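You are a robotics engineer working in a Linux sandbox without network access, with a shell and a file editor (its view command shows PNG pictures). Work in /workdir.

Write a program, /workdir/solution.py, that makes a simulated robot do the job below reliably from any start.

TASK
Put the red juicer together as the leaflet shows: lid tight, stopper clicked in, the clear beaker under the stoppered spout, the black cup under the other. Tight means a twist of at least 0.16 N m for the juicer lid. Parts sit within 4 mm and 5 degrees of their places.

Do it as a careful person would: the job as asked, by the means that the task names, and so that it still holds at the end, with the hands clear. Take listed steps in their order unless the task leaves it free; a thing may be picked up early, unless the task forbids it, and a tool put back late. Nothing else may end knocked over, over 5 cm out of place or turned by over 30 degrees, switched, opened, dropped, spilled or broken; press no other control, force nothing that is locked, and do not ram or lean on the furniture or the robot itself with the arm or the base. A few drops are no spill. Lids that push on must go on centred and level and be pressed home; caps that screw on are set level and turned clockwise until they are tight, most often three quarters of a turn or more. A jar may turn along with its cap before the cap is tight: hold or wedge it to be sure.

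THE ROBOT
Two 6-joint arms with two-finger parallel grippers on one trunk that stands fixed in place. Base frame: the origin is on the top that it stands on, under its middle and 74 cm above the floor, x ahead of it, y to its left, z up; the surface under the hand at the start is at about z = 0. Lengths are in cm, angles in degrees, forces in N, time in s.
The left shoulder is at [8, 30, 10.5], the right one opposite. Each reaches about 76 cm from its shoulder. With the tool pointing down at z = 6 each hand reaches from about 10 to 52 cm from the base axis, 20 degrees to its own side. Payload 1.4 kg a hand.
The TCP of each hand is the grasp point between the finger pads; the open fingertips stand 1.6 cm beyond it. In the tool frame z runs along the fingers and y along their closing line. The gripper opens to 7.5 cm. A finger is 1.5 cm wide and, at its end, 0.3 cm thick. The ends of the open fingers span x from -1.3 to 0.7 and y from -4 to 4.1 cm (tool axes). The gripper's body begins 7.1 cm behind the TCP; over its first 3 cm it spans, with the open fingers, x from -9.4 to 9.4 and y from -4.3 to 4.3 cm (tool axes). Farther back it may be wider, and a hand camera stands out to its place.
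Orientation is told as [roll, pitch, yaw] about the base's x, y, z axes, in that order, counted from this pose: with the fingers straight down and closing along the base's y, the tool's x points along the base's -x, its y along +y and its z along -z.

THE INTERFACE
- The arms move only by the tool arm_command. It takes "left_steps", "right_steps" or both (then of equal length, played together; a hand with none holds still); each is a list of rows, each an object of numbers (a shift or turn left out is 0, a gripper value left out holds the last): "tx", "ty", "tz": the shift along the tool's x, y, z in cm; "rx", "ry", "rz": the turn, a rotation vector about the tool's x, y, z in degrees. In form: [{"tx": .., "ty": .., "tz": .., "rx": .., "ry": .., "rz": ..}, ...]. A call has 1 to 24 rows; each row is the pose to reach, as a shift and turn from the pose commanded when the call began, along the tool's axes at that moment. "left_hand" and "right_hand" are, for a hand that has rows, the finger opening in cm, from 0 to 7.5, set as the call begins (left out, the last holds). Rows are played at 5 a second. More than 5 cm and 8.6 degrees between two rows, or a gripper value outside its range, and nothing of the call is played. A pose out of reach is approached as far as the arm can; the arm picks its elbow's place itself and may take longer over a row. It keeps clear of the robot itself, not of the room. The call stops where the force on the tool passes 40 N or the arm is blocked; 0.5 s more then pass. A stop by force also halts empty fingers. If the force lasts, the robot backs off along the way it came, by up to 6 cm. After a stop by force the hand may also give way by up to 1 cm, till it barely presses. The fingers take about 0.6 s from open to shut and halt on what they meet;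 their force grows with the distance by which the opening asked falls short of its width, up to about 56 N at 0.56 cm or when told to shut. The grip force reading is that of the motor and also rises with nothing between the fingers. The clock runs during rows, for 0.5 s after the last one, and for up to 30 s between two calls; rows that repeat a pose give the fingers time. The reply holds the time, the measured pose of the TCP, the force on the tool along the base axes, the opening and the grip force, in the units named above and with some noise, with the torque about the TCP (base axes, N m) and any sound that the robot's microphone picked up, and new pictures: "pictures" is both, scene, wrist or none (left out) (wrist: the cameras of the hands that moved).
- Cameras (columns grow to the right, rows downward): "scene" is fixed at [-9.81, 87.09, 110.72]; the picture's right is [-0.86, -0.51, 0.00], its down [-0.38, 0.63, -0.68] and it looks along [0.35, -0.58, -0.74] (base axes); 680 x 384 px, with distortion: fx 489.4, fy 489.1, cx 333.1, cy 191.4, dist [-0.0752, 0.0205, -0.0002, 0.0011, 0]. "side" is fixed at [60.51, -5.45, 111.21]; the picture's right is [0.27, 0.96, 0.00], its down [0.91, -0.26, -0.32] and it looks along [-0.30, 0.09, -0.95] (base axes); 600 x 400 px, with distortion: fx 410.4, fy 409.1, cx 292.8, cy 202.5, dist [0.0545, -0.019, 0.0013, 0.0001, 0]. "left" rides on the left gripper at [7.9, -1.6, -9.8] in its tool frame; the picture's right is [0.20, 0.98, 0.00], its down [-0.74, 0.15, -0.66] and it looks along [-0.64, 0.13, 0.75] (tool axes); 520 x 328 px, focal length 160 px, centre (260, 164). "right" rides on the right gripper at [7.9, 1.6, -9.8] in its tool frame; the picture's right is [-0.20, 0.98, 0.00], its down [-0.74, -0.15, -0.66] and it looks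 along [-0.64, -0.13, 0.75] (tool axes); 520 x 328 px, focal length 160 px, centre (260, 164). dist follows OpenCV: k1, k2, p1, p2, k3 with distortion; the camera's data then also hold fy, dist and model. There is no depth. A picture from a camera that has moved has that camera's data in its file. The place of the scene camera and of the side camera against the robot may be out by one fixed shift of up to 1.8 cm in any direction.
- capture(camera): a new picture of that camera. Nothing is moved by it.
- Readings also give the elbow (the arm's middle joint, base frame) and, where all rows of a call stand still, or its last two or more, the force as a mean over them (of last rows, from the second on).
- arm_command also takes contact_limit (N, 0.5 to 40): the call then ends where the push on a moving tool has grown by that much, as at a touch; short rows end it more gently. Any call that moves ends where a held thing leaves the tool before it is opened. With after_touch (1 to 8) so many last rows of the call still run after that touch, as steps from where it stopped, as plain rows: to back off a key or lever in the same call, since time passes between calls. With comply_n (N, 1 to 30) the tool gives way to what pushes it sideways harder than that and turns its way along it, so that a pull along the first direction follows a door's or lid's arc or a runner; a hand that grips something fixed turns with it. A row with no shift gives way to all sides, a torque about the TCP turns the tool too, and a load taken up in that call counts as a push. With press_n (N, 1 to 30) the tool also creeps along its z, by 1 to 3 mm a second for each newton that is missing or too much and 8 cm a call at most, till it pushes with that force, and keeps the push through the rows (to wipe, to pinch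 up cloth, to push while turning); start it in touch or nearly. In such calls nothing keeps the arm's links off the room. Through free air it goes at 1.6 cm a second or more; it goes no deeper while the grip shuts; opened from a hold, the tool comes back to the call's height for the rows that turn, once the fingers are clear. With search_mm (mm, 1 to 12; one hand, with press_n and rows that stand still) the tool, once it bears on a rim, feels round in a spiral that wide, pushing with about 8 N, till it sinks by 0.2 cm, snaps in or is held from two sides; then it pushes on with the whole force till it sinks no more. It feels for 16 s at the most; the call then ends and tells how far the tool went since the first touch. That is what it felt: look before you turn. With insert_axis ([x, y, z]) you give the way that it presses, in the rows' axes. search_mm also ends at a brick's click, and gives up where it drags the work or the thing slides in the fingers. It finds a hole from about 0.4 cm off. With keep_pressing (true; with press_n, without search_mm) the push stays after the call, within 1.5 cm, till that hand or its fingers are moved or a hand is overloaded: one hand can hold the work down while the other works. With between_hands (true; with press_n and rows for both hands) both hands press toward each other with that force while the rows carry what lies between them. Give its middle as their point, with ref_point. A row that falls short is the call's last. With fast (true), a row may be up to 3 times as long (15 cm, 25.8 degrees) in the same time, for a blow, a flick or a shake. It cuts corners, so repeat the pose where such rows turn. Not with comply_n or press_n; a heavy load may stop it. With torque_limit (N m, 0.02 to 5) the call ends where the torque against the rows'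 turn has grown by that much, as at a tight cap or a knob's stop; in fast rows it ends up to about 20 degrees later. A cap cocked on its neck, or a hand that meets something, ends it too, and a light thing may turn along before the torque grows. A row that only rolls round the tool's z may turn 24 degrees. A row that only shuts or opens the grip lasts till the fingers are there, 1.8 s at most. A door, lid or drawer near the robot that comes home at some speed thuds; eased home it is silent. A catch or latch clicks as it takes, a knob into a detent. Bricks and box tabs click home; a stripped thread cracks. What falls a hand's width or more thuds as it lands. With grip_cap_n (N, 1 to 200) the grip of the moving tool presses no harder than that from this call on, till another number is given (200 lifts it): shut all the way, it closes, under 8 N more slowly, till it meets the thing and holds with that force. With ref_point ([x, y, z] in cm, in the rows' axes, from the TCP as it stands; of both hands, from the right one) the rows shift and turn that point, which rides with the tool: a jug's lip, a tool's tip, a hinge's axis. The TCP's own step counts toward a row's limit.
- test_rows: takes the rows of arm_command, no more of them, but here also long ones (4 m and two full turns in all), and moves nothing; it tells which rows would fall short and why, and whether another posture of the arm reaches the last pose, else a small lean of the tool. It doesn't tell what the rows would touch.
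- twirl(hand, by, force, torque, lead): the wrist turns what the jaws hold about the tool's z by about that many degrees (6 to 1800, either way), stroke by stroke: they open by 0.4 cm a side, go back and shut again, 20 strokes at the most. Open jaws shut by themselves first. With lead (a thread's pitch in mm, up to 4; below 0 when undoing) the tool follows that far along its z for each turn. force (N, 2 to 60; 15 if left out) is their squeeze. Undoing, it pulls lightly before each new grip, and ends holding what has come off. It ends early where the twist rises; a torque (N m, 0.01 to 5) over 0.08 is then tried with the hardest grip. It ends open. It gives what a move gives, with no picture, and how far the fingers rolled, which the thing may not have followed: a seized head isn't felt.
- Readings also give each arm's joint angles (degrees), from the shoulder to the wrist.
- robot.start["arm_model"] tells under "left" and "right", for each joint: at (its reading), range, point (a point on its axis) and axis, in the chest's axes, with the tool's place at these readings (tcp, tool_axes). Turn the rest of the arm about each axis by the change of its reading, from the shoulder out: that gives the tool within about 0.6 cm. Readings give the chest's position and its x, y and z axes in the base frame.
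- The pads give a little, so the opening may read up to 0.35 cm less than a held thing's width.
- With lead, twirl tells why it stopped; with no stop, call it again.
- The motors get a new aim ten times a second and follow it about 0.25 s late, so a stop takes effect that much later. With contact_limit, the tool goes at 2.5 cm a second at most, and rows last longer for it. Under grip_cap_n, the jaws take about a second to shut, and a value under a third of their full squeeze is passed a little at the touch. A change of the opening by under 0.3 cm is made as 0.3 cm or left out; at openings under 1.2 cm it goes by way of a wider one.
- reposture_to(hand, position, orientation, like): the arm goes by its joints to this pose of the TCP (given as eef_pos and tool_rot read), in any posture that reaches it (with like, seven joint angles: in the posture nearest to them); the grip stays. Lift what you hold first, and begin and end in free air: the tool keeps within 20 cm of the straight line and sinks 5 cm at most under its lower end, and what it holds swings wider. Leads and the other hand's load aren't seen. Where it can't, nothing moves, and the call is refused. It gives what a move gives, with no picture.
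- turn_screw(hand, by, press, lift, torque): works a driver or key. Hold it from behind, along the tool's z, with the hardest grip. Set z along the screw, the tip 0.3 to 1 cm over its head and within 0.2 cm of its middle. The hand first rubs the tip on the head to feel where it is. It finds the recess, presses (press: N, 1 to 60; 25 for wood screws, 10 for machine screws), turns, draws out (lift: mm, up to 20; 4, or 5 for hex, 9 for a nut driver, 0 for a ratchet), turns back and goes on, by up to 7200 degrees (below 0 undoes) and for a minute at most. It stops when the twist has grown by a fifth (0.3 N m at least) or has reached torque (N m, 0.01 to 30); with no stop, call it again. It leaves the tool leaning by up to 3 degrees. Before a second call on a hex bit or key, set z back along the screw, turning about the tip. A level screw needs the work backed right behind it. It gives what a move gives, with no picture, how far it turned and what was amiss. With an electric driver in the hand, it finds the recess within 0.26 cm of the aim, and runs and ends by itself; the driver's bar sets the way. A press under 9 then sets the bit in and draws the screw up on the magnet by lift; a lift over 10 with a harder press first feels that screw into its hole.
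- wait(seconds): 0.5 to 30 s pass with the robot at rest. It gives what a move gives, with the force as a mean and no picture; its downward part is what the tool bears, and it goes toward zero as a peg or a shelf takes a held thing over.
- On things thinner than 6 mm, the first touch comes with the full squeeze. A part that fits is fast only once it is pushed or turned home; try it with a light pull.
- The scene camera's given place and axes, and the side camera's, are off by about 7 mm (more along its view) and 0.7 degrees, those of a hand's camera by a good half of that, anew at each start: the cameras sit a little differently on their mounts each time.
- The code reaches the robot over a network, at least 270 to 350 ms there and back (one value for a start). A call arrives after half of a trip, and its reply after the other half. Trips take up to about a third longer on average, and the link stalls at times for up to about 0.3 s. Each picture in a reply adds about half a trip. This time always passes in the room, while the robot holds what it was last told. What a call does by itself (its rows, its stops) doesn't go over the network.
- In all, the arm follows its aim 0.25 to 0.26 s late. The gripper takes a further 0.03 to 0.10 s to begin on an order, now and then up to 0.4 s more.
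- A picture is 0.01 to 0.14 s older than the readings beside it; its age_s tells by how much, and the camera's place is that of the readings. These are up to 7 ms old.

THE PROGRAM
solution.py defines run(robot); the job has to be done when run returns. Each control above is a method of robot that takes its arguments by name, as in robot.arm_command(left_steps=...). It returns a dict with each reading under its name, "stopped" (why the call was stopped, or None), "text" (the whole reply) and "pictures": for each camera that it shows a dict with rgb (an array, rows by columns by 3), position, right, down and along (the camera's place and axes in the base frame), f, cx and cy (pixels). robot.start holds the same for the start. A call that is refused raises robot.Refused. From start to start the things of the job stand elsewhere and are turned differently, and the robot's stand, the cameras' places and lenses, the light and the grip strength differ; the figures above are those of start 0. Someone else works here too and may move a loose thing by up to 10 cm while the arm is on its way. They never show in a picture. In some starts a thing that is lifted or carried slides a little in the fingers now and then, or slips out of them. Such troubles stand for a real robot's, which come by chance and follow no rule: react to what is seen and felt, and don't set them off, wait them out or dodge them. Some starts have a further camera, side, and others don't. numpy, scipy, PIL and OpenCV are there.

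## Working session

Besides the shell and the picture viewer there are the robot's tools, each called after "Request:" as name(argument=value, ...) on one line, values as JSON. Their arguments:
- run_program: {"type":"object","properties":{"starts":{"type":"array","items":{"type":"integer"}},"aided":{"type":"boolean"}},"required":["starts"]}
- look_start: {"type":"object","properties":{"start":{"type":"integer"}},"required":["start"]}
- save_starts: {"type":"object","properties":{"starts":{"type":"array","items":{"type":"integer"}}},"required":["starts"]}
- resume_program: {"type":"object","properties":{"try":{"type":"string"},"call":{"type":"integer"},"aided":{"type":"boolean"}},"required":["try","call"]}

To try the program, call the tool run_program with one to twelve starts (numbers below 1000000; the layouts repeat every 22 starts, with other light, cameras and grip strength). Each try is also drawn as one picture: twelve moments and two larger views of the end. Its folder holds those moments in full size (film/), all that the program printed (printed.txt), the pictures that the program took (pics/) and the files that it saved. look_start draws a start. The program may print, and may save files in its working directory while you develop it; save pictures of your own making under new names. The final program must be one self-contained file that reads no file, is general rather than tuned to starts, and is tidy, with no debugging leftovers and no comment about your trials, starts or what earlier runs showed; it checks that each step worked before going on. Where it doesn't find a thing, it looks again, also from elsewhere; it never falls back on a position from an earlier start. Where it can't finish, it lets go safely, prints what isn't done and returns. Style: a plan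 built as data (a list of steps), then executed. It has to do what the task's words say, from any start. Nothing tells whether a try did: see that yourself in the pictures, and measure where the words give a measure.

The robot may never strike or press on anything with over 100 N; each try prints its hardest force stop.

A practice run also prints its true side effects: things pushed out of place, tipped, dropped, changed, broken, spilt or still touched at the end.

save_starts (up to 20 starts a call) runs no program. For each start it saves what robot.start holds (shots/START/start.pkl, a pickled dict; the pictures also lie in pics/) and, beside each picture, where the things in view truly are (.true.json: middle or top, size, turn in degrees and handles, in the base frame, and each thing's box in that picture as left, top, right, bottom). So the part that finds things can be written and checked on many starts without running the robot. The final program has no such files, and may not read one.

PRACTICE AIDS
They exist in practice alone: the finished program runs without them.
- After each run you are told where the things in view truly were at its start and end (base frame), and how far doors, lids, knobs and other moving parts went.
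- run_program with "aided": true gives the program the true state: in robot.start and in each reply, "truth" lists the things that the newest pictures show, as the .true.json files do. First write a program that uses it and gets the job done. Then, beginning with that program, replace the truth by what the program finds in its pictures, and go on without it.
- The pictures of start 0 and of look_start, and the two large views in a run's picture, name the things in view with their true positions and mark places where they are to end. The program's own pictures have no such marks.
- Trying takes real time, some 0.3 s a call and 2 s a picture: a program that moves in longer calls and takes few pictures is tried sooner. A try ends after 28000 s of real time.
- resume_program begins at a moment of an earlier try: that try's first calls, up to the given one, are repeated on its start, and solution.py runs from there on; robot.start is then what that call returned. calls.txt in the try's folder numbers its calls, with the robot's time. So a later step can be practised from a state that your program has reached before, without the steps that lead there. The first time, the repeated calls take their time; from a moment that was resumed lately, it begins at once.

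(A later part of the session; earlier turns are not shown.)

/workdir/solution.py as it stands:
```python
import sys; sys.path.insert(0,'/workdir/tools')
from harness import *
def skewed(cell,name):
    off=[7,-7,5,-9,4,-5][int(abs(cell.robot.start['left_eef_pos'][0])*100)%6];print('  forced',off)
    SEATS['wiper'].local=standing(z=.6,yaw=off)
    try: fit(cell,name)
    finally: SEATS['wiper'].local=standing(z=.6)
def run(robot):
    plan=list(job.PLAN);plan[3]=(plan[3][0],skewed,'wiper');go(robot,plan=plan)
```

```bash
cd /workdir && grep -nE '#|"""' view/cand.py | grep -v '^[0-9]*:# ---' | sed 's/^[0-9]*: *//' | sed 's/.*# /# /' | cut -c1-150 | sed -n '121,175p'; sed -n '/Could not set the hopper/,+12p' runs/034_start128/dev.txt | cut -c1-200; grep -B28 'Could not set the hopper' runs/034_start128/dev.txt | cut -c1-170
```

```text
"""For each place on the grid, how much it looks like the part at rest, and how well it can be seen."""
"""For each yaw, how well the pieces that stick out of a part's round body show where they should."""
"""Yield the merits and poses of a part's likely places, best first: upright, or lying toward a heading."""
"""Of merits and poses, the poses of the best few that are worth a closer look."""
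"""Points of whatever else stands on the table: pictures show them as filled, and none as empty."""
# One arm with its gripper and camera.  All poses given to it are true poses of the tool.
# longest rows
"""A posture of the left arm, for the arm on the given side."""
"""Indices into finely spaced poses that make rows which start and end slowly."""
# the pose last commanded, as the motors count
# the name of the part that it carries
# poses at which a step has failed
"""Rough spheres around the whole arm, as it stands or in a given posture."""
"""Play rows that lead from an origin to the given poses.  Returns whether they were cut short."""
"""Move through true poses, counted from where the tool has got to."""
"""Move along straight lines through poses."""
"""Glide with a load that makes the arm give, and pull on until it has followed."""
"""Move through free air along straight lines of the joints."""
"""Work off what friction leaves between the tool and a target; returns whether it got near.
"""
"""Go toward a near pose while in touch with something, without building up side force.
"""
"""Take back the push of a command that lies beyond where the tool has got to."""
"""Press down lightly and spiral outward till the held part sinks."""
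"""A picture from the hand's camera, with the hand's own shape hidden."""
"""Learn from the open fingers' edges how the camera sits on the hand."""
# The work cell: both hands, the cameras, and what is known of the parts and of the clutter.
# share of a part's expected edges that proves it to be there
# share that does so where it was not expected
# share under which it may have gone
# Tool poses from which the hand's camera looks at the origin.
# degrees by which the lid has been turned on its thread
"""A part's pose; None stands for the table."""
"""The poses of the parts, less the named ones and those that ride on them."""
"""The cell as it would be without some loose parts."""
"""The parts that stand on the table."""
"""The part on the table that a part rides on, or that it is."""
"""Take a part to have this pose in the room, and to rest on another one or on the table."""
# -- seeing ---------------------------------------------------------------------------
"""Mask the mast and the arms, but for the arm that holds the camera."""
"""A picture from a hand's camera; a lasting one can still be used once the hand has moved."""
"""A picture from each fixed camera: a new one, or the one in a reply."""
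"""Refine a part's pose from a picture.  Returns how well it shows there; None if out of sight."""
"""Track the parts near a camera, those that look largest first; returns how well each shows."""
"""Look with a hand's camera; returns the parts that it confirms.  A named one is searched for."""
"""Search the table for a part whose outline shows better than a bar.  Returns whether it was found."""
"""Carve out what else stands on the table.  Where the arms stand and park, there is known to be room."""
"""Check the table with the fixed cameras, and follow up the parts that have been moved."""
"""Yield new pictures of a point, or of the part that is there, each time from another side.
"""
"""The cost and the pose of a hand's best view of a point, away from the earlier lines of sight."""
"""Take the base's yaw anew from a view in line with its post, where it shows best."""
"""Find the exact place of a part beside the base: where three views together show its edges best."""
"""Find a part that is not where it was thought to be."""
# -- moving ---------------------------------------------------------------------------
Could not set the hopper on: the hopper does not go down.
 let_go #422
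  L87 #428 hop77 bas66 dru76 cup100 lid78 wip64 str66 | hop true(-22.6 9.3 2.6) t3 err(-0.3 -0.1 0.4) t3
  lower #438 h-0.04 floor-2.0 off (0.21 0.04) F (-1 0 3)
  L88 #442 bas67 dru80 hop80 cup97 lid86 wip44 str42 aug18
  L89 #444 bas75 dru70 lid78 cup91 wip39 hop46 str53 bea90 pus100 aug8 sto100
  L90 #444 bas72 dru72 lid77 wip37 bea87 hop85 str58 cup100 pus100 aug6 sto100
 transfer #444 hopper right tilt60 from (38 -28 -0) to lid
  L91 #446 bas37 dru82 lid74 hop76 wip45 str41 cup91 sto100
  L92 #448 bas65 dru91 hop61 lid79 wip57 str20 cup99 sto67
  squeeze #450 hopper 0.31
  L93 #453 bas67 dru95 hop75 lid88 wip68 str37 sto77 | hop true(-21.2 7.5 2.8) t2 err(-0.0 -0.3 0.2) t2
  L94 #455 lid65 hop79 str47 | hop true(-0.5 0.1 28.1) t2 err(0.1 -0.0 0.2) t0
  L77 #369 lid45 str82
STEP 9 fit hopper call 369 sim756 real1139 cpu99
  L78 #371 bas73 dru77 lid78 cup85 hop77 wip42 str30 pus100 aug10 sto100
  L79 #371 bas73 dru65 lid66 wip21 bea74 str60 hop67 cup100 pus100 aug13
 transfer #371 hopper right tilt55 from (23 -42 -0) to lid
  L80 #373 hop84
  L81 #375 hop68 cup93
  squeeze #377 hopper 0.31
  L82 #379 hop76 sto43 | hop true(-33.9 24.1 2.5) t1 err(-0.7 -0.4 0.1) t1
  L83 #381 lid66 hop50 str17 | hop true(0.0 -1.0 26.6) t6 err(-0.1 0.3 0.6) t2
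  lower #386 h2.16 floor-1.2 off (0.08 0.14) F (2 0 2)
  feel #388 5.0 [('the right tool went since the first touch', [0.37, 0.56, -0.65])]
  lower #389 h1.48 floor-1.2 off (1.18 1.37) F (-3 -1 6)
  L84 #392 lid55 hop32 str35 | hop true(1.7 -2.1 25.4) t10 err(-0.4 0.4 0.7) t2
   aim_again #396 h1.85
  lower #397 h1.80 floor-1.2 off (-0.27 -0.09) F (0 2 6)
  feel #399 6.0 [('the right tool went since the first touch', [-0.35, -0.24, -0.4])]
  lower #400 h1.38 floor-1.2 off (-0.53 0.01) F (-0 0 9)
  L85 #403 lid57 hop35 wip64 str24 | hop true(0.3 -0.4 25.4) t9 err(-0.3 0.4 0.5) t2
   aim_again #407 h1.75
  lower #408 h1.68 floor-1.2 off (-0.20 -0.02) F (-3 1 8)
  feel #410 7.0 [('the right tool went since the first touch', [0.13, 0.44, -0.21])]
  lower #411 h1.41 floor-1.2 off (0.26 0.60) F (-6 -1 7)
  L86 #414 lid63 hop39 str22 | hop true(0.9 -1.1 25.2) t10 err(-0.4 0.4 0.7) t1
   aim_again #418 h1.82
  lower #419 h1.76 floor-1.2 off (-0.18 -0.06) F (-0 2 7)
  feel #421 8.0 [('the right tool went since the first touch', [-0.27, -0.01, -0.1])]
  lower #422 h1.44 floor-1.2 off (-0.20 0.12) F (-6 -3 7)
Could not set the hopper on: the hopper does not go down.
```

```bash
cd /workdir && tools/py tools/build.py && cp solution.py view/sol_035.py && rm -rf /tmp/src_035 && cp -r src /tmp/src_035 && python3 -c "import ast;ast.parse(open('solution.py').read())"; cat tools/ev.py
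```

```text
dups [] unused ['run'] lines 2581 long 0
"""ev.py < lines: start base(x y yaw) drum(x y yaw) wiper(x y yaw) strainer auger hopper pusher beaker cup lid stopper (x y each); heights are checked by eye"""
import sys,numpy as np
for l in sys.stdin:
    v=[float(x) for x in l.replace(';',' ').split()]
    if not v: continue
    s=int(v[0]);b=v[1:4];d=v[4:7];w=v[7:10];P=dict(zip('str aug hop pus bea cup lid sto'.split(),np.reshape(v[10:],(-1,2))))
    R=lambda a:np.array([[np.cos(np.radians(a)),-np.sin(np.radians(a))],[np.sin(np.radians(a)),np.cos(np.radians(a))]])
    ax=b[:2]-R(b[2])@(0,1.43);L=lambda p:R(b[2]).T@(p-ax)
    dax=d[:2]-R(d[2])@(-.21,1.02)
    e={'dru':L(dax),'wip':L(w[:2]),**{k:L(P[k]) for k in('str','aug','lid','hop','pus')},'sto':R(d[2]).T@(P['sto']-dax)-(-9.22,0),'bea':L(P['bea'])-(-10.8,0),'cup':L(P['cup'])-(10.8,0)}
    print(s,' '.join('%s%.2f'%(k,np.hypot(*x))+('(%.2f %.2f)'%tuple(x) if k in('bea','cup') else '') for k,x in e.items()),'yaw drum %d wiper %d'%((d[2]-b[2]+180)%360-180,(w[2]-d[2]+90)%180-90))
```

Request:
run_program(starts=[228,229,230,231,232,233,234,235])

```text
start 228: the program ran to its end; ended at 629 s after 301 calls; force stops 0; side effects: none; picture: runs/035_start228/film.png
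truly, at the start (base frame, cm): juicer base middle [43.7, -6.1, 9.0], turned -95.0 degrees; juicer drum middle [42.5, 20.5, 3.8], turned -82.0 degrees; wiper frame middle [23.7, 28.0, 2.5], turned 114.0 degrees; juicer strainer middle [15.9, -6.3, 3.2], turned -140.0 degrees; auger middle [28.7, -4.9, 3.7], turned -14.0 degrees; hopper middle [23.2, -39.1, 2.6], turned 72.0 degrees; pusher middle [42.2, -19.3, 4.5], turned -129.0 degrees; juice beaker middle [24.7, 6.4, 5.3], turned -107.0 degrees; pulp cup middle [27.2, -17.2, 5.3], turned -90.0 degrees; juicer lid middle [55.6, -36.5, 3.8], turned -175.0 degrees; spout stopper middle [36.7, -27.0, 1.3], turned 33.0 degrees; leaflet middle [61.9, 24.0, 13.3], turned -90.0 degrees; beet shot bottle middle [37.0, -56.5, 4.1], turned -121.0 degrees; berry shot bottle middle [45.5, -57.0, 4.1], turned -80.0 degrees; carrot shot bottle middle [28.5, -56.0, 4.1], turned -84.0 degrees; pineapple ring middle [33.6, 62.9, 1.7], turned 111.0 degrees
truly, at the end (base frame, cm): juicer base middle [43.7, -6.1, 9.0], turned -95.0 degrees; juicer drum middle [43.3, -5.9, 16.3], turned -94.0 degrees; wiper frame middle [42.3, -6.0, 15.6], turned 86.0 degrees; juicer strainer middle [42.3, -6.0, 16.3], turned 142.0 degrees; auger middle [42.3, -5.9, 16.8], turned -35.0 degrees; hopper middle [42.2, -6.0, 26.9], turned 79.0 degrees; pusher middle [42.2, -19.3, 4.5], turned -129.0 degrees; juice beaker middle [28.8, 8.1, 3.3], turned -82.0 degrees; pulp cup middle [27.2, -17.2, 5.3], turned -90.0 degrees; juicer lid middle [42.2, -6.0, 22.5], turned -22.0 degrees; spout stopper middle [36.7, -27.0, 1.3], turned 33.0 degrees; carrot shot bottle middle [28.5, -56.0, 4.1], turned -84.0 degrees; ginger shot bottle middle [26.0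, -63.5, 4.1], turned -125.0 degrees; beet shot bottle middle [37.0, -56.5, 4.1], turned -121.0 degrees; orange slice middle [25.2, 62.9, 1.7], turned -90.0 degrees; coconut shot bottle middle [34.0, -64.0, 4.1], turned -117.0 degrees
Could not put the auger in: the right hand has no free way.
Could not put the pusher in: no grip takes the pusher to its place.
Could not put the pusher in: no grip takes the pusher to its place.
Could not put the pusher in: no grip takes the pusher to its place.
Could not put the pusher in: no grip takes the pusher to its place.
Could not put the pusher in: no grip takes the pusher to its place.
Could not put the pusher in: no grip takes the pusher to its place.
Not done: put the pusher in; click the stopper in; stand the beaker under the stoppered spout; stand the cup under the other spout; clear the hands and check.

start 229: the program ran to its end; ended at 1141 s after 593 calls; force stops 0; side effects: none; picture: runs/035_start229/film.png
truly, at the start (base frame, cm): juicer base middle [40.7, 22.2, 9.0], turned -93.0 degrees; juicer drum middle [42.0, 46.8, 3.8], turned -93.0 degrees; wiper frame middle [13.3, 48.4, 2.5], turned 145.0 degrees; juicer strainer middle [26.6, 17.9, 3.2], turned -93.0 degrees; auger middle [15.2, 12.2, 3.7], turned -6.0 degrees; hopper middle [14.2, -4.7, 2.6], turned -49.0 degrees; pusher middle [31.0, -1.5, 4.5], turned -144.0 degrees; juice beaker middle [24.1, 31.6, 5.3], turned -83.0 degrees; pulp cup middle [24.1, -18.5, 5.3], turned -9.0 degrees; juicer lid middle [53.4, 0.3, 3.8], turned 178.0 degrees; spout stopper middle [26.4, 7.2, 1.3], turned -10.0 degrees; beet shot bottle middle [37.0, -36.5, 4.1], turned -121.0 degrees; berry shot bottle middle [45.5, -37.0, 4.1],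 turned -80.0 degrees; carrot shot bottle middle [28.5, -36.0, 4.1], turned -84.0 degrees; melon shot bottle middle [43.0, -44.2, 4.1], turned -113.0 degrees; coconut shot bottle middle [34.0, -44.0, 4.1], turned -117.0 degrees
truly, at the end (base frame, cm): juicer base middle [40.7, 22.2, 9.0], turned -93.0 degrees; juicer drum middle [40.3, 22.6, 16.3], turned -94.0 degrees; wiper frame middle [39.2, 22.4, 15.6], turned 86.0 degrees; juicer strainer middle [39.3, 22.5, 16.3], turned -136.0 degrees; auger middle [39.3, 22.3, 16.8], turned -32.0 degrees; hopper middle [39.2, 22.4, 26.9], turned 41.0 degrees; pusher middle [39.3, 22.3, 25.8], turned -70.0 degrees; juice beaker middle [39.9, 33.0, 5.3], turned -63.0 degrees; pulp cup middle [38.8, 11.6, 5.3], turned -74.0 degrees; juicer lid middle [39.2, 22.4, 22.5], turned -79.0 degrees; spout stopper middle [39.8, 31.6, 16.2], turned -65.0 degrees; kale shot bottle middle [26.0, -52.0, 4.1], turned -88.0 degrees; ginger shot bottle middle [26.0, -43.5, 4.1], turned -125.0 degrees; coconut shot bottle middle [34.0, -44.0, 4.1], turned -117.0 degrees; carrot shot bottle middle [28.5, -36.0, 4.1], turned -84.0 degrees; beet shot bottle middle [37.0, -36.5, 4.1], turned -121.0 degrees
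The juicer is put together.

start 230: the program ran to its end; ended at 1557 s after 767 calls; force stops 0; side effects: juicer pulp is still touched; picture: runs/035_start230/film.png
truly, at the start (base frame, cm): juicer base middle [46.3, 12.0, 9.0], turned 59.0 degrees; juicer drum middle [43.1, 41.9, 3.8], turned -84.0 degrees; wiper frame middle [18.9, 46.2, 2.5], turned 148.0 degrees; juicer strainer middle [23.1, 15.1, 3.2], turned 150.0 degrees; auger middle [20.4, 2.0, 3.7], turned 2.0 degrees; hopper middle [26.4, -24.2, 2.6], turned 52.0 degrees; pusher middle [18.9, -7.4, 4.5], turned -81.0 degrees; juice beaker middle [11.5, 14.3, 5.3], turned 76.0 degrees; pulp cup middle [52.8, -20.2, 5.3], turned 17.0 degrees; juicer lid middle [43.2, -6.7, 3.8], turned 92.0 degrees; spout stopper middle [30.2, -2.8, 1.3], turned 21.0 degrees; beet shot bottle middle [37.0, -36.5, 4.1], turned -121.0 degrees; berry shot bottle middle [45.5, -37.0, 4.1], turned -80.0 degrees; carrot shot bottle middle [28.5, -36.0, 4.1], turned -84.0 degrees; melon shot bottle middle [43.0, -44.2, 4.1], turned -113.0 degrees; coconut shot bottle middle [34.0, -44.0, 4.1], turned -117.0 degrees
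truly, at the end (base frame, cm): juicer base middle [43.2, 11.9, 9.0], turned 84.0 degrees; juicer drum middle [43.5, 11.6, 16.3], turned 84.0 degrees; wiper frame middle [44.7, 11.7, 15.6], turned 83.0 degrees; juicer strainer middle [44.6, 11.7, 16.3], turned -141.0 degrees; auger middle [44.6, 11.7, 16.8], turned 143.0 degrees; hopper middle [44.6, 11.7, 26.9], turned 77.0 degrees; pusher middle [44.5, 11.7, 25.8], turned -24.0 degrees; juice beaker middle [43.5, 1.0, 5.3], turned -14.0 degrees; pulp cup middle [15.1, -26.2, 3.2], turned -142.0 degrees; juicer lid middle [44.6, 11.7, 22.5], turned 103.0 degrees; spout stopper middle [43.6, 2.5, 16.2], turned 24.0 degrees; kale shot bottle middle [26.0, -52.0, 4.1], turned -88.0 degrees; ginger shot bottle middle [26.0, -43.5, 4.1], turned -125.0 degrees; coconut shot bottle middle [34.0, -44.0, 4.1], turned -117.0 degrees; carrot shot bottle middle [28.5, -36.0, 4.1], turned -84.0 degrees; beet shot bottle middle [37.0, -36.5, 4.1], turned -121.0 degrees
Could not put the wiper frame in: the wiper has been moved.
Could not stand the cup under the other spout: the left hand lost the cup.
Could not stand the cup under the other spout: no grip takes the cup to its place.
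Could not stand the cup under the other spout: no grip takes the cup to its place.
Could not stand the cup under the other spout: no grip takes the cup to its place.
Could not stand the cup under the other spout: no grip takes the cup to its place.
Could not stand the cup under the other spout: no grip takes the cup to its place.
Not done: stand the cup under the other spout; clear the hands and check.

start 231: the program ran to its end; ended at 1347 s after 754 calls; force stops 0; side effects: none; picture: runs/035_start231/film.png
truly, at the start (base frame, cm): juicer base middle [41.4, 34.0, 9.0], turned -90.0 degrees; juicer drum middle [35.6, 63.8, 3.8], turned 164.0 degrees; wiper frame middle [8.5, 51.9, 2.5], turned 15.0 degrees; juicer strainer middle [21.7, 28.4, 3.2], turned -166.0 degrees; auger middle [26.8, 15.8, 3.7], turned 0.0 degrees; hopper middle [34.1, -4.7, 2.6], turned 90.0 degrees; pusher middle [36.2, 46.2, 4.5], turned -62.0 degrees; juice beaker middle [27.4, 43.2, 5.3], turned 94.0 degrees; pulp cup middle [47.2, -3.0, 5.3], turned 56.0 degrees; juicer lid middle [43.2, 14.3, 3.8], turned 138.0 degrees; spout stopper middle [11.4, 17.4, 1.3], turned 178.0 degrees; melon shot bottle middle [43.0, -24.2, 4.1], turned -113.0 degrees; coconut shot bottle middle [34.0, -24.0, 4.1], turned -117.0 degrees; beet shot bottle middle [37.0, -16.5, 4.1], turned -121.0 degrees; berry shot bottle middle [45.5, -17.0, 4.1], turned -80.0 degrees; kale shot bottle middle [26.0, -32.0, 4.1], turned -88.0 degrees
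truly, at the end (base frame, cm): juicer base middle [41.4, 34.0, 9.0], turned -90.0 degrees; juicer drum middle [41.1, 34.3, 16.3], turned -91.0 degrees; wiper frame middle [40.2, 34.1, 15.6], turned -91.0 degrees; juicer strainer middle [40.2, 34.1, 16.3], turned -98.0 degrees; auger middle [40.0, 34.0, 16.8], turned -37.0 degrees; hopper middle [40.0, 34.1, 26.9], turned 141.0 degrees; pusher middle [40.1, 34.1, 25.8], turned -2.0 degrees; juice beaker middle [40.0, 44.9, 5.3], turned 93.0 degrees; pulp cup middle [40.0, 23.2, 5.3], turned 139.0 degrees; juicer lid middle [40.0, 34.1, 22.5], turned -129.0 degrees; spout stopper middle [40.2, 43.3, 16.2], turned -133.0 degrees; kale shot bottle middle [26.0, -32.0, 4.1], turned -88.0 degrees; week rack middle [41.0, -42.0, 1.5], turned -90.0 degrees; ginger shot bottle middle [26.0, -23.5, 4.1], turned -125.0 degrees; coconut shot bottle middle [34.0, -24.0, 4.1], turned -117.0 degrees; melon shot bottle middle [43.0, -24.2, 4.1], turned -113.0 degrees
Could not stand the beaker under the stoppered spout: the beaker does not stand right.
Could not stand the cup under the other spout: the cup has been moved.
The juicer is put together.

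start 232: the program ran to its end; ended at 905 s after 494 calls; force stops 0; side effects: none; picture: runs/035_start232/film.png
truly, at the start (base frame, cm): juicer base middle [38.7, 14.6, 9.0], turned -83.0 degrees; juicer drum middle [40.5, 42.4, 3.8], turned -99.0 degrees; wiper frame middle [18.8, 52.2, 2.5], turned 108.0 degrees; juicer strainer middle [16.8, 19.1, 3.2], turned -31.0 degrees; auger middle [15.2, 5.9, 3.7], turned -152.0 degrees; hopper middle [26.2, -18.1, 2.6], turned -103.0 degrees; pusher middle [27.6, -3.6, 4.5], turned 8.0 degrees; juice beaker middle [24.6, 35.9, 5.3], turned -133.0 degrees; pulp cup middle [42.7, -24.6, 5.3], turned -92.0 degrees; juicer lid middle [52.7, -6.0, 3.8], turned 37.0 degrees; spout stopper middle [15.6, -21.8, 1.3], turned 100.0 degrees; beet shot bottle middle [37.0, -36.5, 4.1], turned -121.0 degrees; berry shot bottle middle [45.5, -37.0, 4.1], turned -80.0 degrees; carrot shot bottle middle [28.5, -36.0, 4.1], turned -84.0 degrees; melon shot bottle middle [43.0, -44.2, 4.1], turned -113.0 degrees; coconut shot bottle middle [34.0, -44.0, 4.1], turned -117.0 degrees
truly, at the end (base frame, cm): juicer base middle [38.7, 14.6, 9.0], turned -83.0 degrees; juicer drum middle [38.4, 14.9, 16.3], turned -84.0 degrees; wiper frame middle [37.5, 14.4, 15.6], turned 96.0 degrees; juicer strainer middle [37.5, 14.4, 16.3], turned -68.0 degrees; auger middle [37.3, 14.4, 16.8], turned -146.0 degrees; hopper middle [37.4, 14.5, 26.9], turned -89.0 degrees; pusher middle [37.4, 14.5, 25.8], turned 46.0 degrees; juice beaker middle [36.0, 25.1, 5.3], turned -119.0 degrees; pulp cup middle [38.6, 3.8, 5.3], turned -86.0 degrees; juicer lid middle [37.4, 14.5, 22.5], turned 96.0 degrees; spout stopper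 middle [36.3, 23.6, 16.2], turned -172.0 degrees; kale shot bottle middle [26.0, -52.0, 4.1], turned -88.0 degrees; ginger shot bottle middle [26.0, -43.5, 4.1], turned -125.0 degrees; coconut shot bottle middle [34.0, -44.0, 4.1], turned -117.0 degrees; carrot shot bottle middle [28.5, -36.0, 4.1], turned -84.0 degrees; beet shot bottle middle [37.0, -36.5, 4.1], turned -121.0 degrees
The juicer is put together.

start 233: the program ran to its end; ended at 894 s after 459 calls; force stops 0; side effects: none; picture: runs/035_start233/film.png
truly, at the start (base frame, cm): juicer base middle [47.0, 28.0, 9.0], turned -85.0 degrees; juicer drum middle [41.2, 65.7, 3.8], turned -81.0 degrees; wiper frame middle [23.6, 73.5, 2.5], turned 89.0 degrees; juicer strainer middle [18.5, 19.0, 3.2], turned -146.0 degrees; auger middle [14.6, 47.1, 3.7], turned 128.0 degrees; hopper middle [13.2, -3.5, 2.6], turned -168.0 degrees; pusher middle [18.5, 7.8, 4.5], turned 75.0 degrees; juice beaker middle [28.4, 48.0, 5.3], turned 7.0 degrees; pulp cup middle [39.0, -4.2, 5.3], turned -142.0 degrees; juicer lid middle [45.6, 11.6, 3.8], turned -101.0 degrees; spout stopper middle [27.4, 16.9, 1.3], turned 150.0 degrees; melon shot bottle middle [43.0, -24.2, 4.1], turned -113.0 degrees; coconut shot bottle middle [34.0, -24.0, 4.1], turned -117.0 degrees; beet shot bottle middle [37.0, -16.5, 4.1], turned -121.0 degrees; berry shot bottle middle [45.5, -17.0, 4.1], turned -80.0 degrees; week rack middle [41.0, -42.0, 1.5], turned -90.0 degrees
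truly, at the end (base frame, cm): juicer base middle [47.0, 28.0, 9.0], turned -85.0 degrees; juicer drum middle [46.6, 28.3, 16.3], turned -86.0 degrees; wiper frame middle [45.5, 28.0, 15.6], turned 94.0 degrees; juicer strainer middle [45.5, 28.0, 16.3], turned -163.0 degrees; auger middle [45.6, 27.9, 16.8], turned -22.0 degrees; hopper middle [45.6, 28.0, 26.9], turned -24.0 degrees; pusher middle [45.7, 28.0, 25.8], turned 167.0 degrees; juice beaker middle [44.6, 38.7, 5.3], turned -5.0 degrees; pulp cup middle [46.4, 17.2, 5.3], turned -44.0 degrees; juicer lid middle [45.5, 28.0, 22.5], turned -72.0 degrees; spout stopper middle [44.9, 37.2, 16.2], turned 86.0 degrees; kale shot bottle middle [26.0, -32.0, 4.1], turned -88.0 degrees; week rack middle [41.0, -42.0, 1.5], turned -90.0 degrees; ginger shot bottle middle [26.0, -23.5, 4.1], turned -125.0 degrees; coconut shot bottle middle [34.0, -24.0, 4.1], turned -117.0 degrees; melon shot bottle middle [43.0, -24.2, 4.1], turned -113.0 degrees
The juicer is put together.

start 234: the program ran to its end; ended at 980 s after 495 calls; force stops 0; side effects: none; picture: runs/035_start234/film.png
truly, at the start (base frame, cm): juicer base middle [37.4, 17.9, 9.0], turned -177.0 degrees; juicer drum middle [42.7, 50.3, 3.8], turned -88.0 degrees; wiper frame middle [16.2, 65.0, 2.5], turned 129.0 degrees; juicer strainer middle [15.6, 41.2, 3.2], turned 57.0 degrees; auger middle [18.6, 17.5, 3.7], turned 134.0 degrees; hopper middle [35.9, 0.7, 2.6], turned -109.0 degrees; pusher middle [19.7, 7.5, 4.5], turned -132.0 degrees; juice beaker middle [28.0, 42.7, 5.3], turned 23.0 degrees; pulp cup middle [26.3, -18.2, 5.3], turned -14.0 degrees; juicer lid middle [54.9, 4.2, 3.8], turned -77.0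 degrees; spout stopper middle [10.8, 0.1, 1.3], turned 117.0 degrees; beet shot bottle middle [37.0, -26.5, 4.1], turned -121.0 degrees; melon shot bottle middle [43.0, -34.2, 4.1], turned -113.0 degrees; berry shot bottle middle [45.5, -27.0, 4.1], turned -80.0 degrees; coconut shot bottle middle [34.0, -34.0, 4.1], turned -117.0 degrees; carrot shot bottle middle [28.5, -26.0, 4.1], turned -84.0 degrees
truly, at the end (base frame, cm): juicer base middle [36.4, 20.3, 9.0], turned 104.0 degrees; juicer drum middle [36.8, 20.1, 16.3], turned 102.0 degrees; wiper frame middle [37.9, 20.4, 15.6], turned 102.0 degrees; juicer strainer middle [37.8, 20.5, 16.3], turned -51.0 degrees; auger middle [37.8, 20.7, 16.8], turned 99.0 degrees; hopper middle [37.8, 20.6, 26.9], turned -124.0 degrees; pusher middle [37.9, 20.6, 25.8], turned -128.0 degrees; juice beaker middle [40.3, 10.2, 5.3], turned 0.0 degrees; pulp cup middle [35.2, 31.2, 5.3], turned 54.0 degrees; juicer lid middle [37.8, 20.6, 22.5], turned 42.0 degrees; spout stopper middle [39.8, 11.6, 16.2], turned 46.0 degrees; kale shot bottle middle [26.0, -42.0, 4.1], turned -88.0 degrees; ginger shot bottle middle [26.0, -33.5, 4.1], turned -125.0 degrees; coconut shot bottle middle [34.0, -34.0, 4.1], turned -117.0 degrees; week rack middle [41.0, -52.0, 1.5], turned -90.0 degrees; carrot shot bottle middle [28.5, -26.0, 4.1], turned -84.0 degrees
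The juicer is put together.

start 235: the program ran to its end; ended at 942 s after 484 calls; force stops 0; side effects: none; picture: runs/035_start235/film.png
truly, at the start (base frame, cm): juicer base middle [39.5, -17.8, 9.0], turned -92.0 degrees; juicer drum middle [42.8, 11.6, 3.8], turned -86.0 degrees; wiper frame middle [23.7, 22.9, 2.5], turned 128.0 degrees; juicer strainer middle [18.0, 7.3, 3.2], turned 175.0 degrees; auger middle [20.1, -22.5, 3.7], turned -77.0 degrees; hopper middle [15.6, -56.2, 2.6], turned -34.0 degrees; pusher middle [22.8, -34.2, 4.5], turned -27.0 degrees; juice beaker middle [28.0, -2.0, 5.3], turned -89.0 degrees; pulp cup middle [55.5, -51.9, 5.3], turned -179.0 degrees; juicer lid middle [44.6, -36.6, 3.8], turned -155.0 degrees; spout stopper middle [48.7, -50.5, 1.3], turned 62.0 degrees; carrot shot bottle middle [28.5, -66.0, 4.1], turned -84.0 degrees; ginger shot bottle middle [26.0, -73.5, 4.1], turned -125.0 degrees; beet shot bottle middle [37.0, -66.5, 4.1], turned -121.0 degrees; coconut shot bottle middle [34.0, -74.0, 4.1], turned -117.0 degrees; kale shot bottle middle [26.0, -82.0, 4.1], turned -88.0 degrees
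truly, at the end (base frame, cm): juicer base middle [39.5, -17.8, 9.0], turned -92.0 degrees; juicer drum middle [39.2, -17.4, 16.3], turned -94.0 degrees; wiper frame middle [38.1, -17.6, 15.6], turned 86.0 degrees; juicer strainer middle [38.0, -17.5, 16.3], turned 83.0 degrees; auger middle [38.1, -17.7, 16.8], turned -33.0 degrees; hopper middle [38.1, -17.5, 26.9], turned 114.0 degrees; pusher middle [38.2, -17.5, 25.8], turned 51.0 degrees; juice beaker middle [38.5, -6.9, 5.3], turned -109.0 degrees; pulp cup middle [37.6, -28.4, 5.3], turned -131.0 degrees; juicer lid middle [38.1, -17.6, 22.5], turned -69.0 degrees; spout stopper middle [38.6, -8.4, 16.2], turned 119.0 degrees; orange slice middle [25.2, 52.9, 1.7], turned -90.0 degrees; pineapple ring middle [33.6, 52.9, 1.7], turned 111.0 degrees; kiwi slice middle [16.8, 52.9, 1.7], turned 178.0 degrees; pineapple ring middle [25.2, 61.3, 1.7], turned -23.0 degrees; carrot shot bottle middle [28.5, -66.0, 4.1], turned -84.0 degrees
Could not put the strainer in: the strainer has been moved.
The juicer is put together.
```

View /workdir/runs/035_start228/film.png

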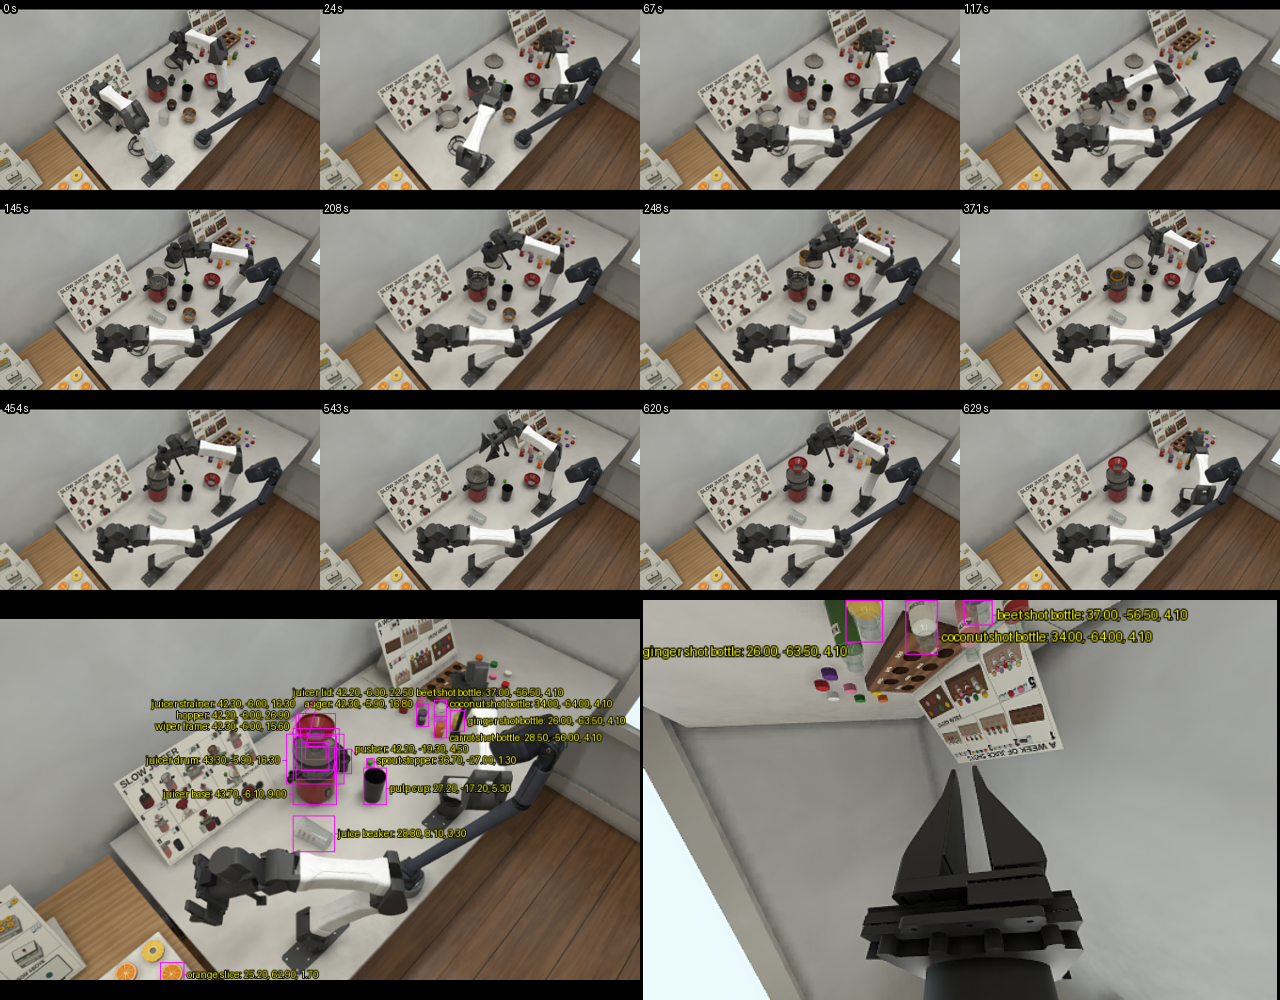

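```bash
cd /workdir; ls runs/035_start228 runs/035_start228/film | head -30; ls runs/035_start228/pics | wc -l; sed -n 1,3p runs/035_start228/calls.txt | cut -c1-200; awk 'NR>100 && NR<175' runs/035_start228/calls.txt | cut -c1-110
```

```text
runs/035_start228:
calls.txt
film
film.png
pics
printed.txt
solution.py

runs/035_start228/film:
00_0s.png
01_24s.png
02_67s.png
03_117s.png
04_145s.png
05_208s.png
06_248s.png
07_371s.png
08_454s.png
09_543s.png
10_620s.png
11_629s.png
166
1 3.7 s arm_command
2 7.3 s arm_command
3 7.7 s capture
101 232.8 s arm_command
102 233.1 s capture
103 235.4 s arm_command
104 235.8 s capture
105 237.9 s arm_command
106 239.3 s arm_command
107 241.2 s arm_command
108 241.5 s capture
109 248.0 s arm_command
110 249.6 s arm_command
111 249.9 s capture
112 251.9 s arm_command
113 252.9 s arm_command
114 253.9 s arm_command
115 254.9 s arm_command
116 255.9 s arm_command
117 257.4 s arm_command
118 258.8 s arm_command
119 260.2 s arm_command
120 261.6 s arm_command
121 263.0 s arm_command
122 264.5 s arm_command
123 265.9 s arm_command
124 267.3 s arm_command
125 268.5 s arm_command
126 269.7 s arm_command
127 272.4 s arm_command
128 272.6 s capture
129 273.4 s capture
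130 273.9 s capture
131 282.0 s arm_command
132 282.3 s capture
133 284.9 s arm_command
134 285.2 s capture
135 287.4 s arm_command
136 289.8 s arm_command
137 291.2 s arm_command
138 292.7 s arm_command
139 293.0 s capture
140 318.2 s arm_command
141 319.6 s arm_command
142 321.1 s arm_command
143 354.1 s arm_command
144 356.9 s arm_command
145 357.2 s capture
146 359.0 s arm_command
147 360.4 s arm_command
148 361.8 s arm_command
149 363.2 s arm_command
150 364.6 s arm_command
151 365.9 s arm_command
152 367.3 s arm_command
153 369.9 s arm_command
154 370.2 s capture
155 370.9 s capture
156 371.4 s capture
157 375.3 s arm_command
158 375.6 s capture
159 378.2 s arm_command
160 378.5 s capture
161 380.7 s arm_command
162 383.1 s arm_command
163 384.9 s arm_command
164 386.3 s arm_command
165 386.6 s capture
166 392.7 s arm_command
167 393.0 s capture
168 394.8 s arm_command
169 395.8 s arm_command
170 397.3 s arm_command
171 398.8 s arm_command
172 400.1 s arm_command
173 401.6 s arm_command
174 403.0 s arm_command
```

```bash
cd /workdir && awk 'NR>18 && NR<62' runs/035_start228/calls.txt | cut -c1-60 | paste - - - ; ls runs/035_start228/pics | grep png | sed -n 1,45p | paste - - - - -; cat tools/mont.py; cat tools/ov.sh
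```

```text
19 53.5 s arm_command	20 56.3 s arm_command	21 56.6 s capture
22 60.8 s arm_command	23 61.1 s capture	24 66.5 s arm_command
25 95.1 s capture	26 95.7 s capture	27 103.3 s arm_command
28 103.6 s capture	29 106.2 s arm_command	30 106.5 s capture
31 108.6 s arm_command	32 109.7 s arm_command	33 110.7 s arm_command
34 111.7 s arm_command	35 113.1 s arm_command	36 114.9 s arm_command
37 116.7 s arm_command	38 118.2 s arm_command	39 118.5 s capture
40 123.3 s arm_command	41 123.6 s capture	42 125.9 s arm_command
43 127.0 s arm_command	44 128.4 s arm_command	45 129.8 s arm_command
46 131.2 s arm_command	47 132.7 s arm_command	48 134.1 s arm_command
49 135.5 s arm_command	50 136.9 s arm_command	51 138.3 s arm_command
52 139.5 s arm_command	53 140.9 s arm_command	54 143.6 s arm_command
55 143.9 s capture	56 144.5 s capture	57 145.0 s capture
58 150.8 s arm_command	59 151.1 s capture	60 153.7 s arm_command
61 154.0 s capture		
000_left.png	000_right.png	000_scene.png	000_side.png	004_scene.png
005_side.png	008_left.png	010_left.png	014_left.png	017_left.png
022_right.png	024_right.png	028_right.png	031_right.png	034_scene.png
035_side.png	038_right.png	040_right.png	051_right.png	054_right.png
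070_right.png	071_scene.png	072_side.png	074_right.png	077_right.png
084_right.png	086_right.png	098_right.png	112_right.png	115_left.png
116_scene.png	117_side.png	118_scene.png	119_side.png	124_right.png
126_right.png	130_right.png	134_right.png	152_right.png	153_scene.png
154_side.png	156_right.png	158_right.png	164_right.png	172_right.png
import sys,cv2,numpy as np
# mont.py out cols scale [r] files...
out,cols,sc=sys.argv[1],int(sys.argv[2]),float(sys.argv[3]);fs=sys.argv[4:];rot=fs[0]=='r'
if rot: fs=fs[1:]
ims=[]
for f in fs:
    im=cv2.imread(f)
    if rot: im=im[::-1,::-1]
    im=cv2.resize(im,None,fx=sc,fy=sc,interpolation=cv2.INTER_CUBIC if sc>1 else cv2.INTER_AREA)
    cv2.putText(im,f.split('/')[-1][:-4],(5,18),0,0.55,(0,255,255),1); ims.append(im)
H=max(i.shape[0] for i in ims);W=max(i.shape[1] for i in ims)
ims=[cv2.copyMakeBorder(i,0,H-i.shape[0],0,W-i.shape[1],0) for i in ims]
while len(ims)%cols: ims.append(np.zeros_like(ims[0]))
cv2.imwrite('/workdir/view/'+out,np.vstack([np.hstack(ims[i:i+cols]) for i in range(0,len(ims),cols)]))
#!/bin/bash
# ov.sh RUNPREFIX : overview of a batch
for d in /workdir/runs/$1_start*; do echo "== ${d##*start} $(grep -c ' nudge' $d/dev.txt) nudges $(grep -c ' feel' $d/dev.txt) feels"; grep -E "^(Could|FINAL|END|Traceback)|best_course [^s]|aside|nopath|locate|NOTE.*(thud|crack)" $d/dev.txt | cut -c1-${W:-170}; done
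```

View /workdir/runs/035_start228/film/03_117s.png

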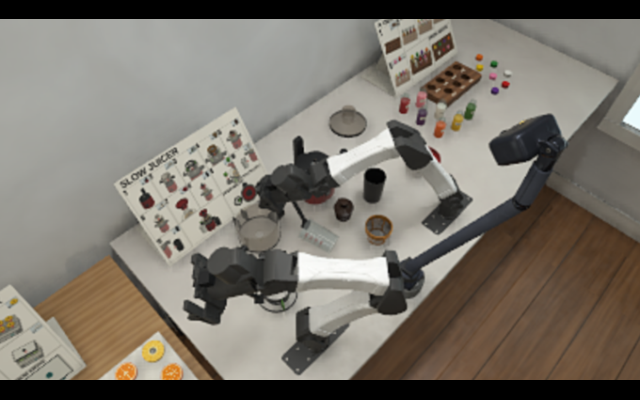

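```bash
cd /workdir && P=runs/035_start228/pics; tools/py tools/mont.py a.png 2 1 $P/034_scene.png $P/035_side.png $P/038_right.png $P/040_right.png
```

```text
(no output)
```

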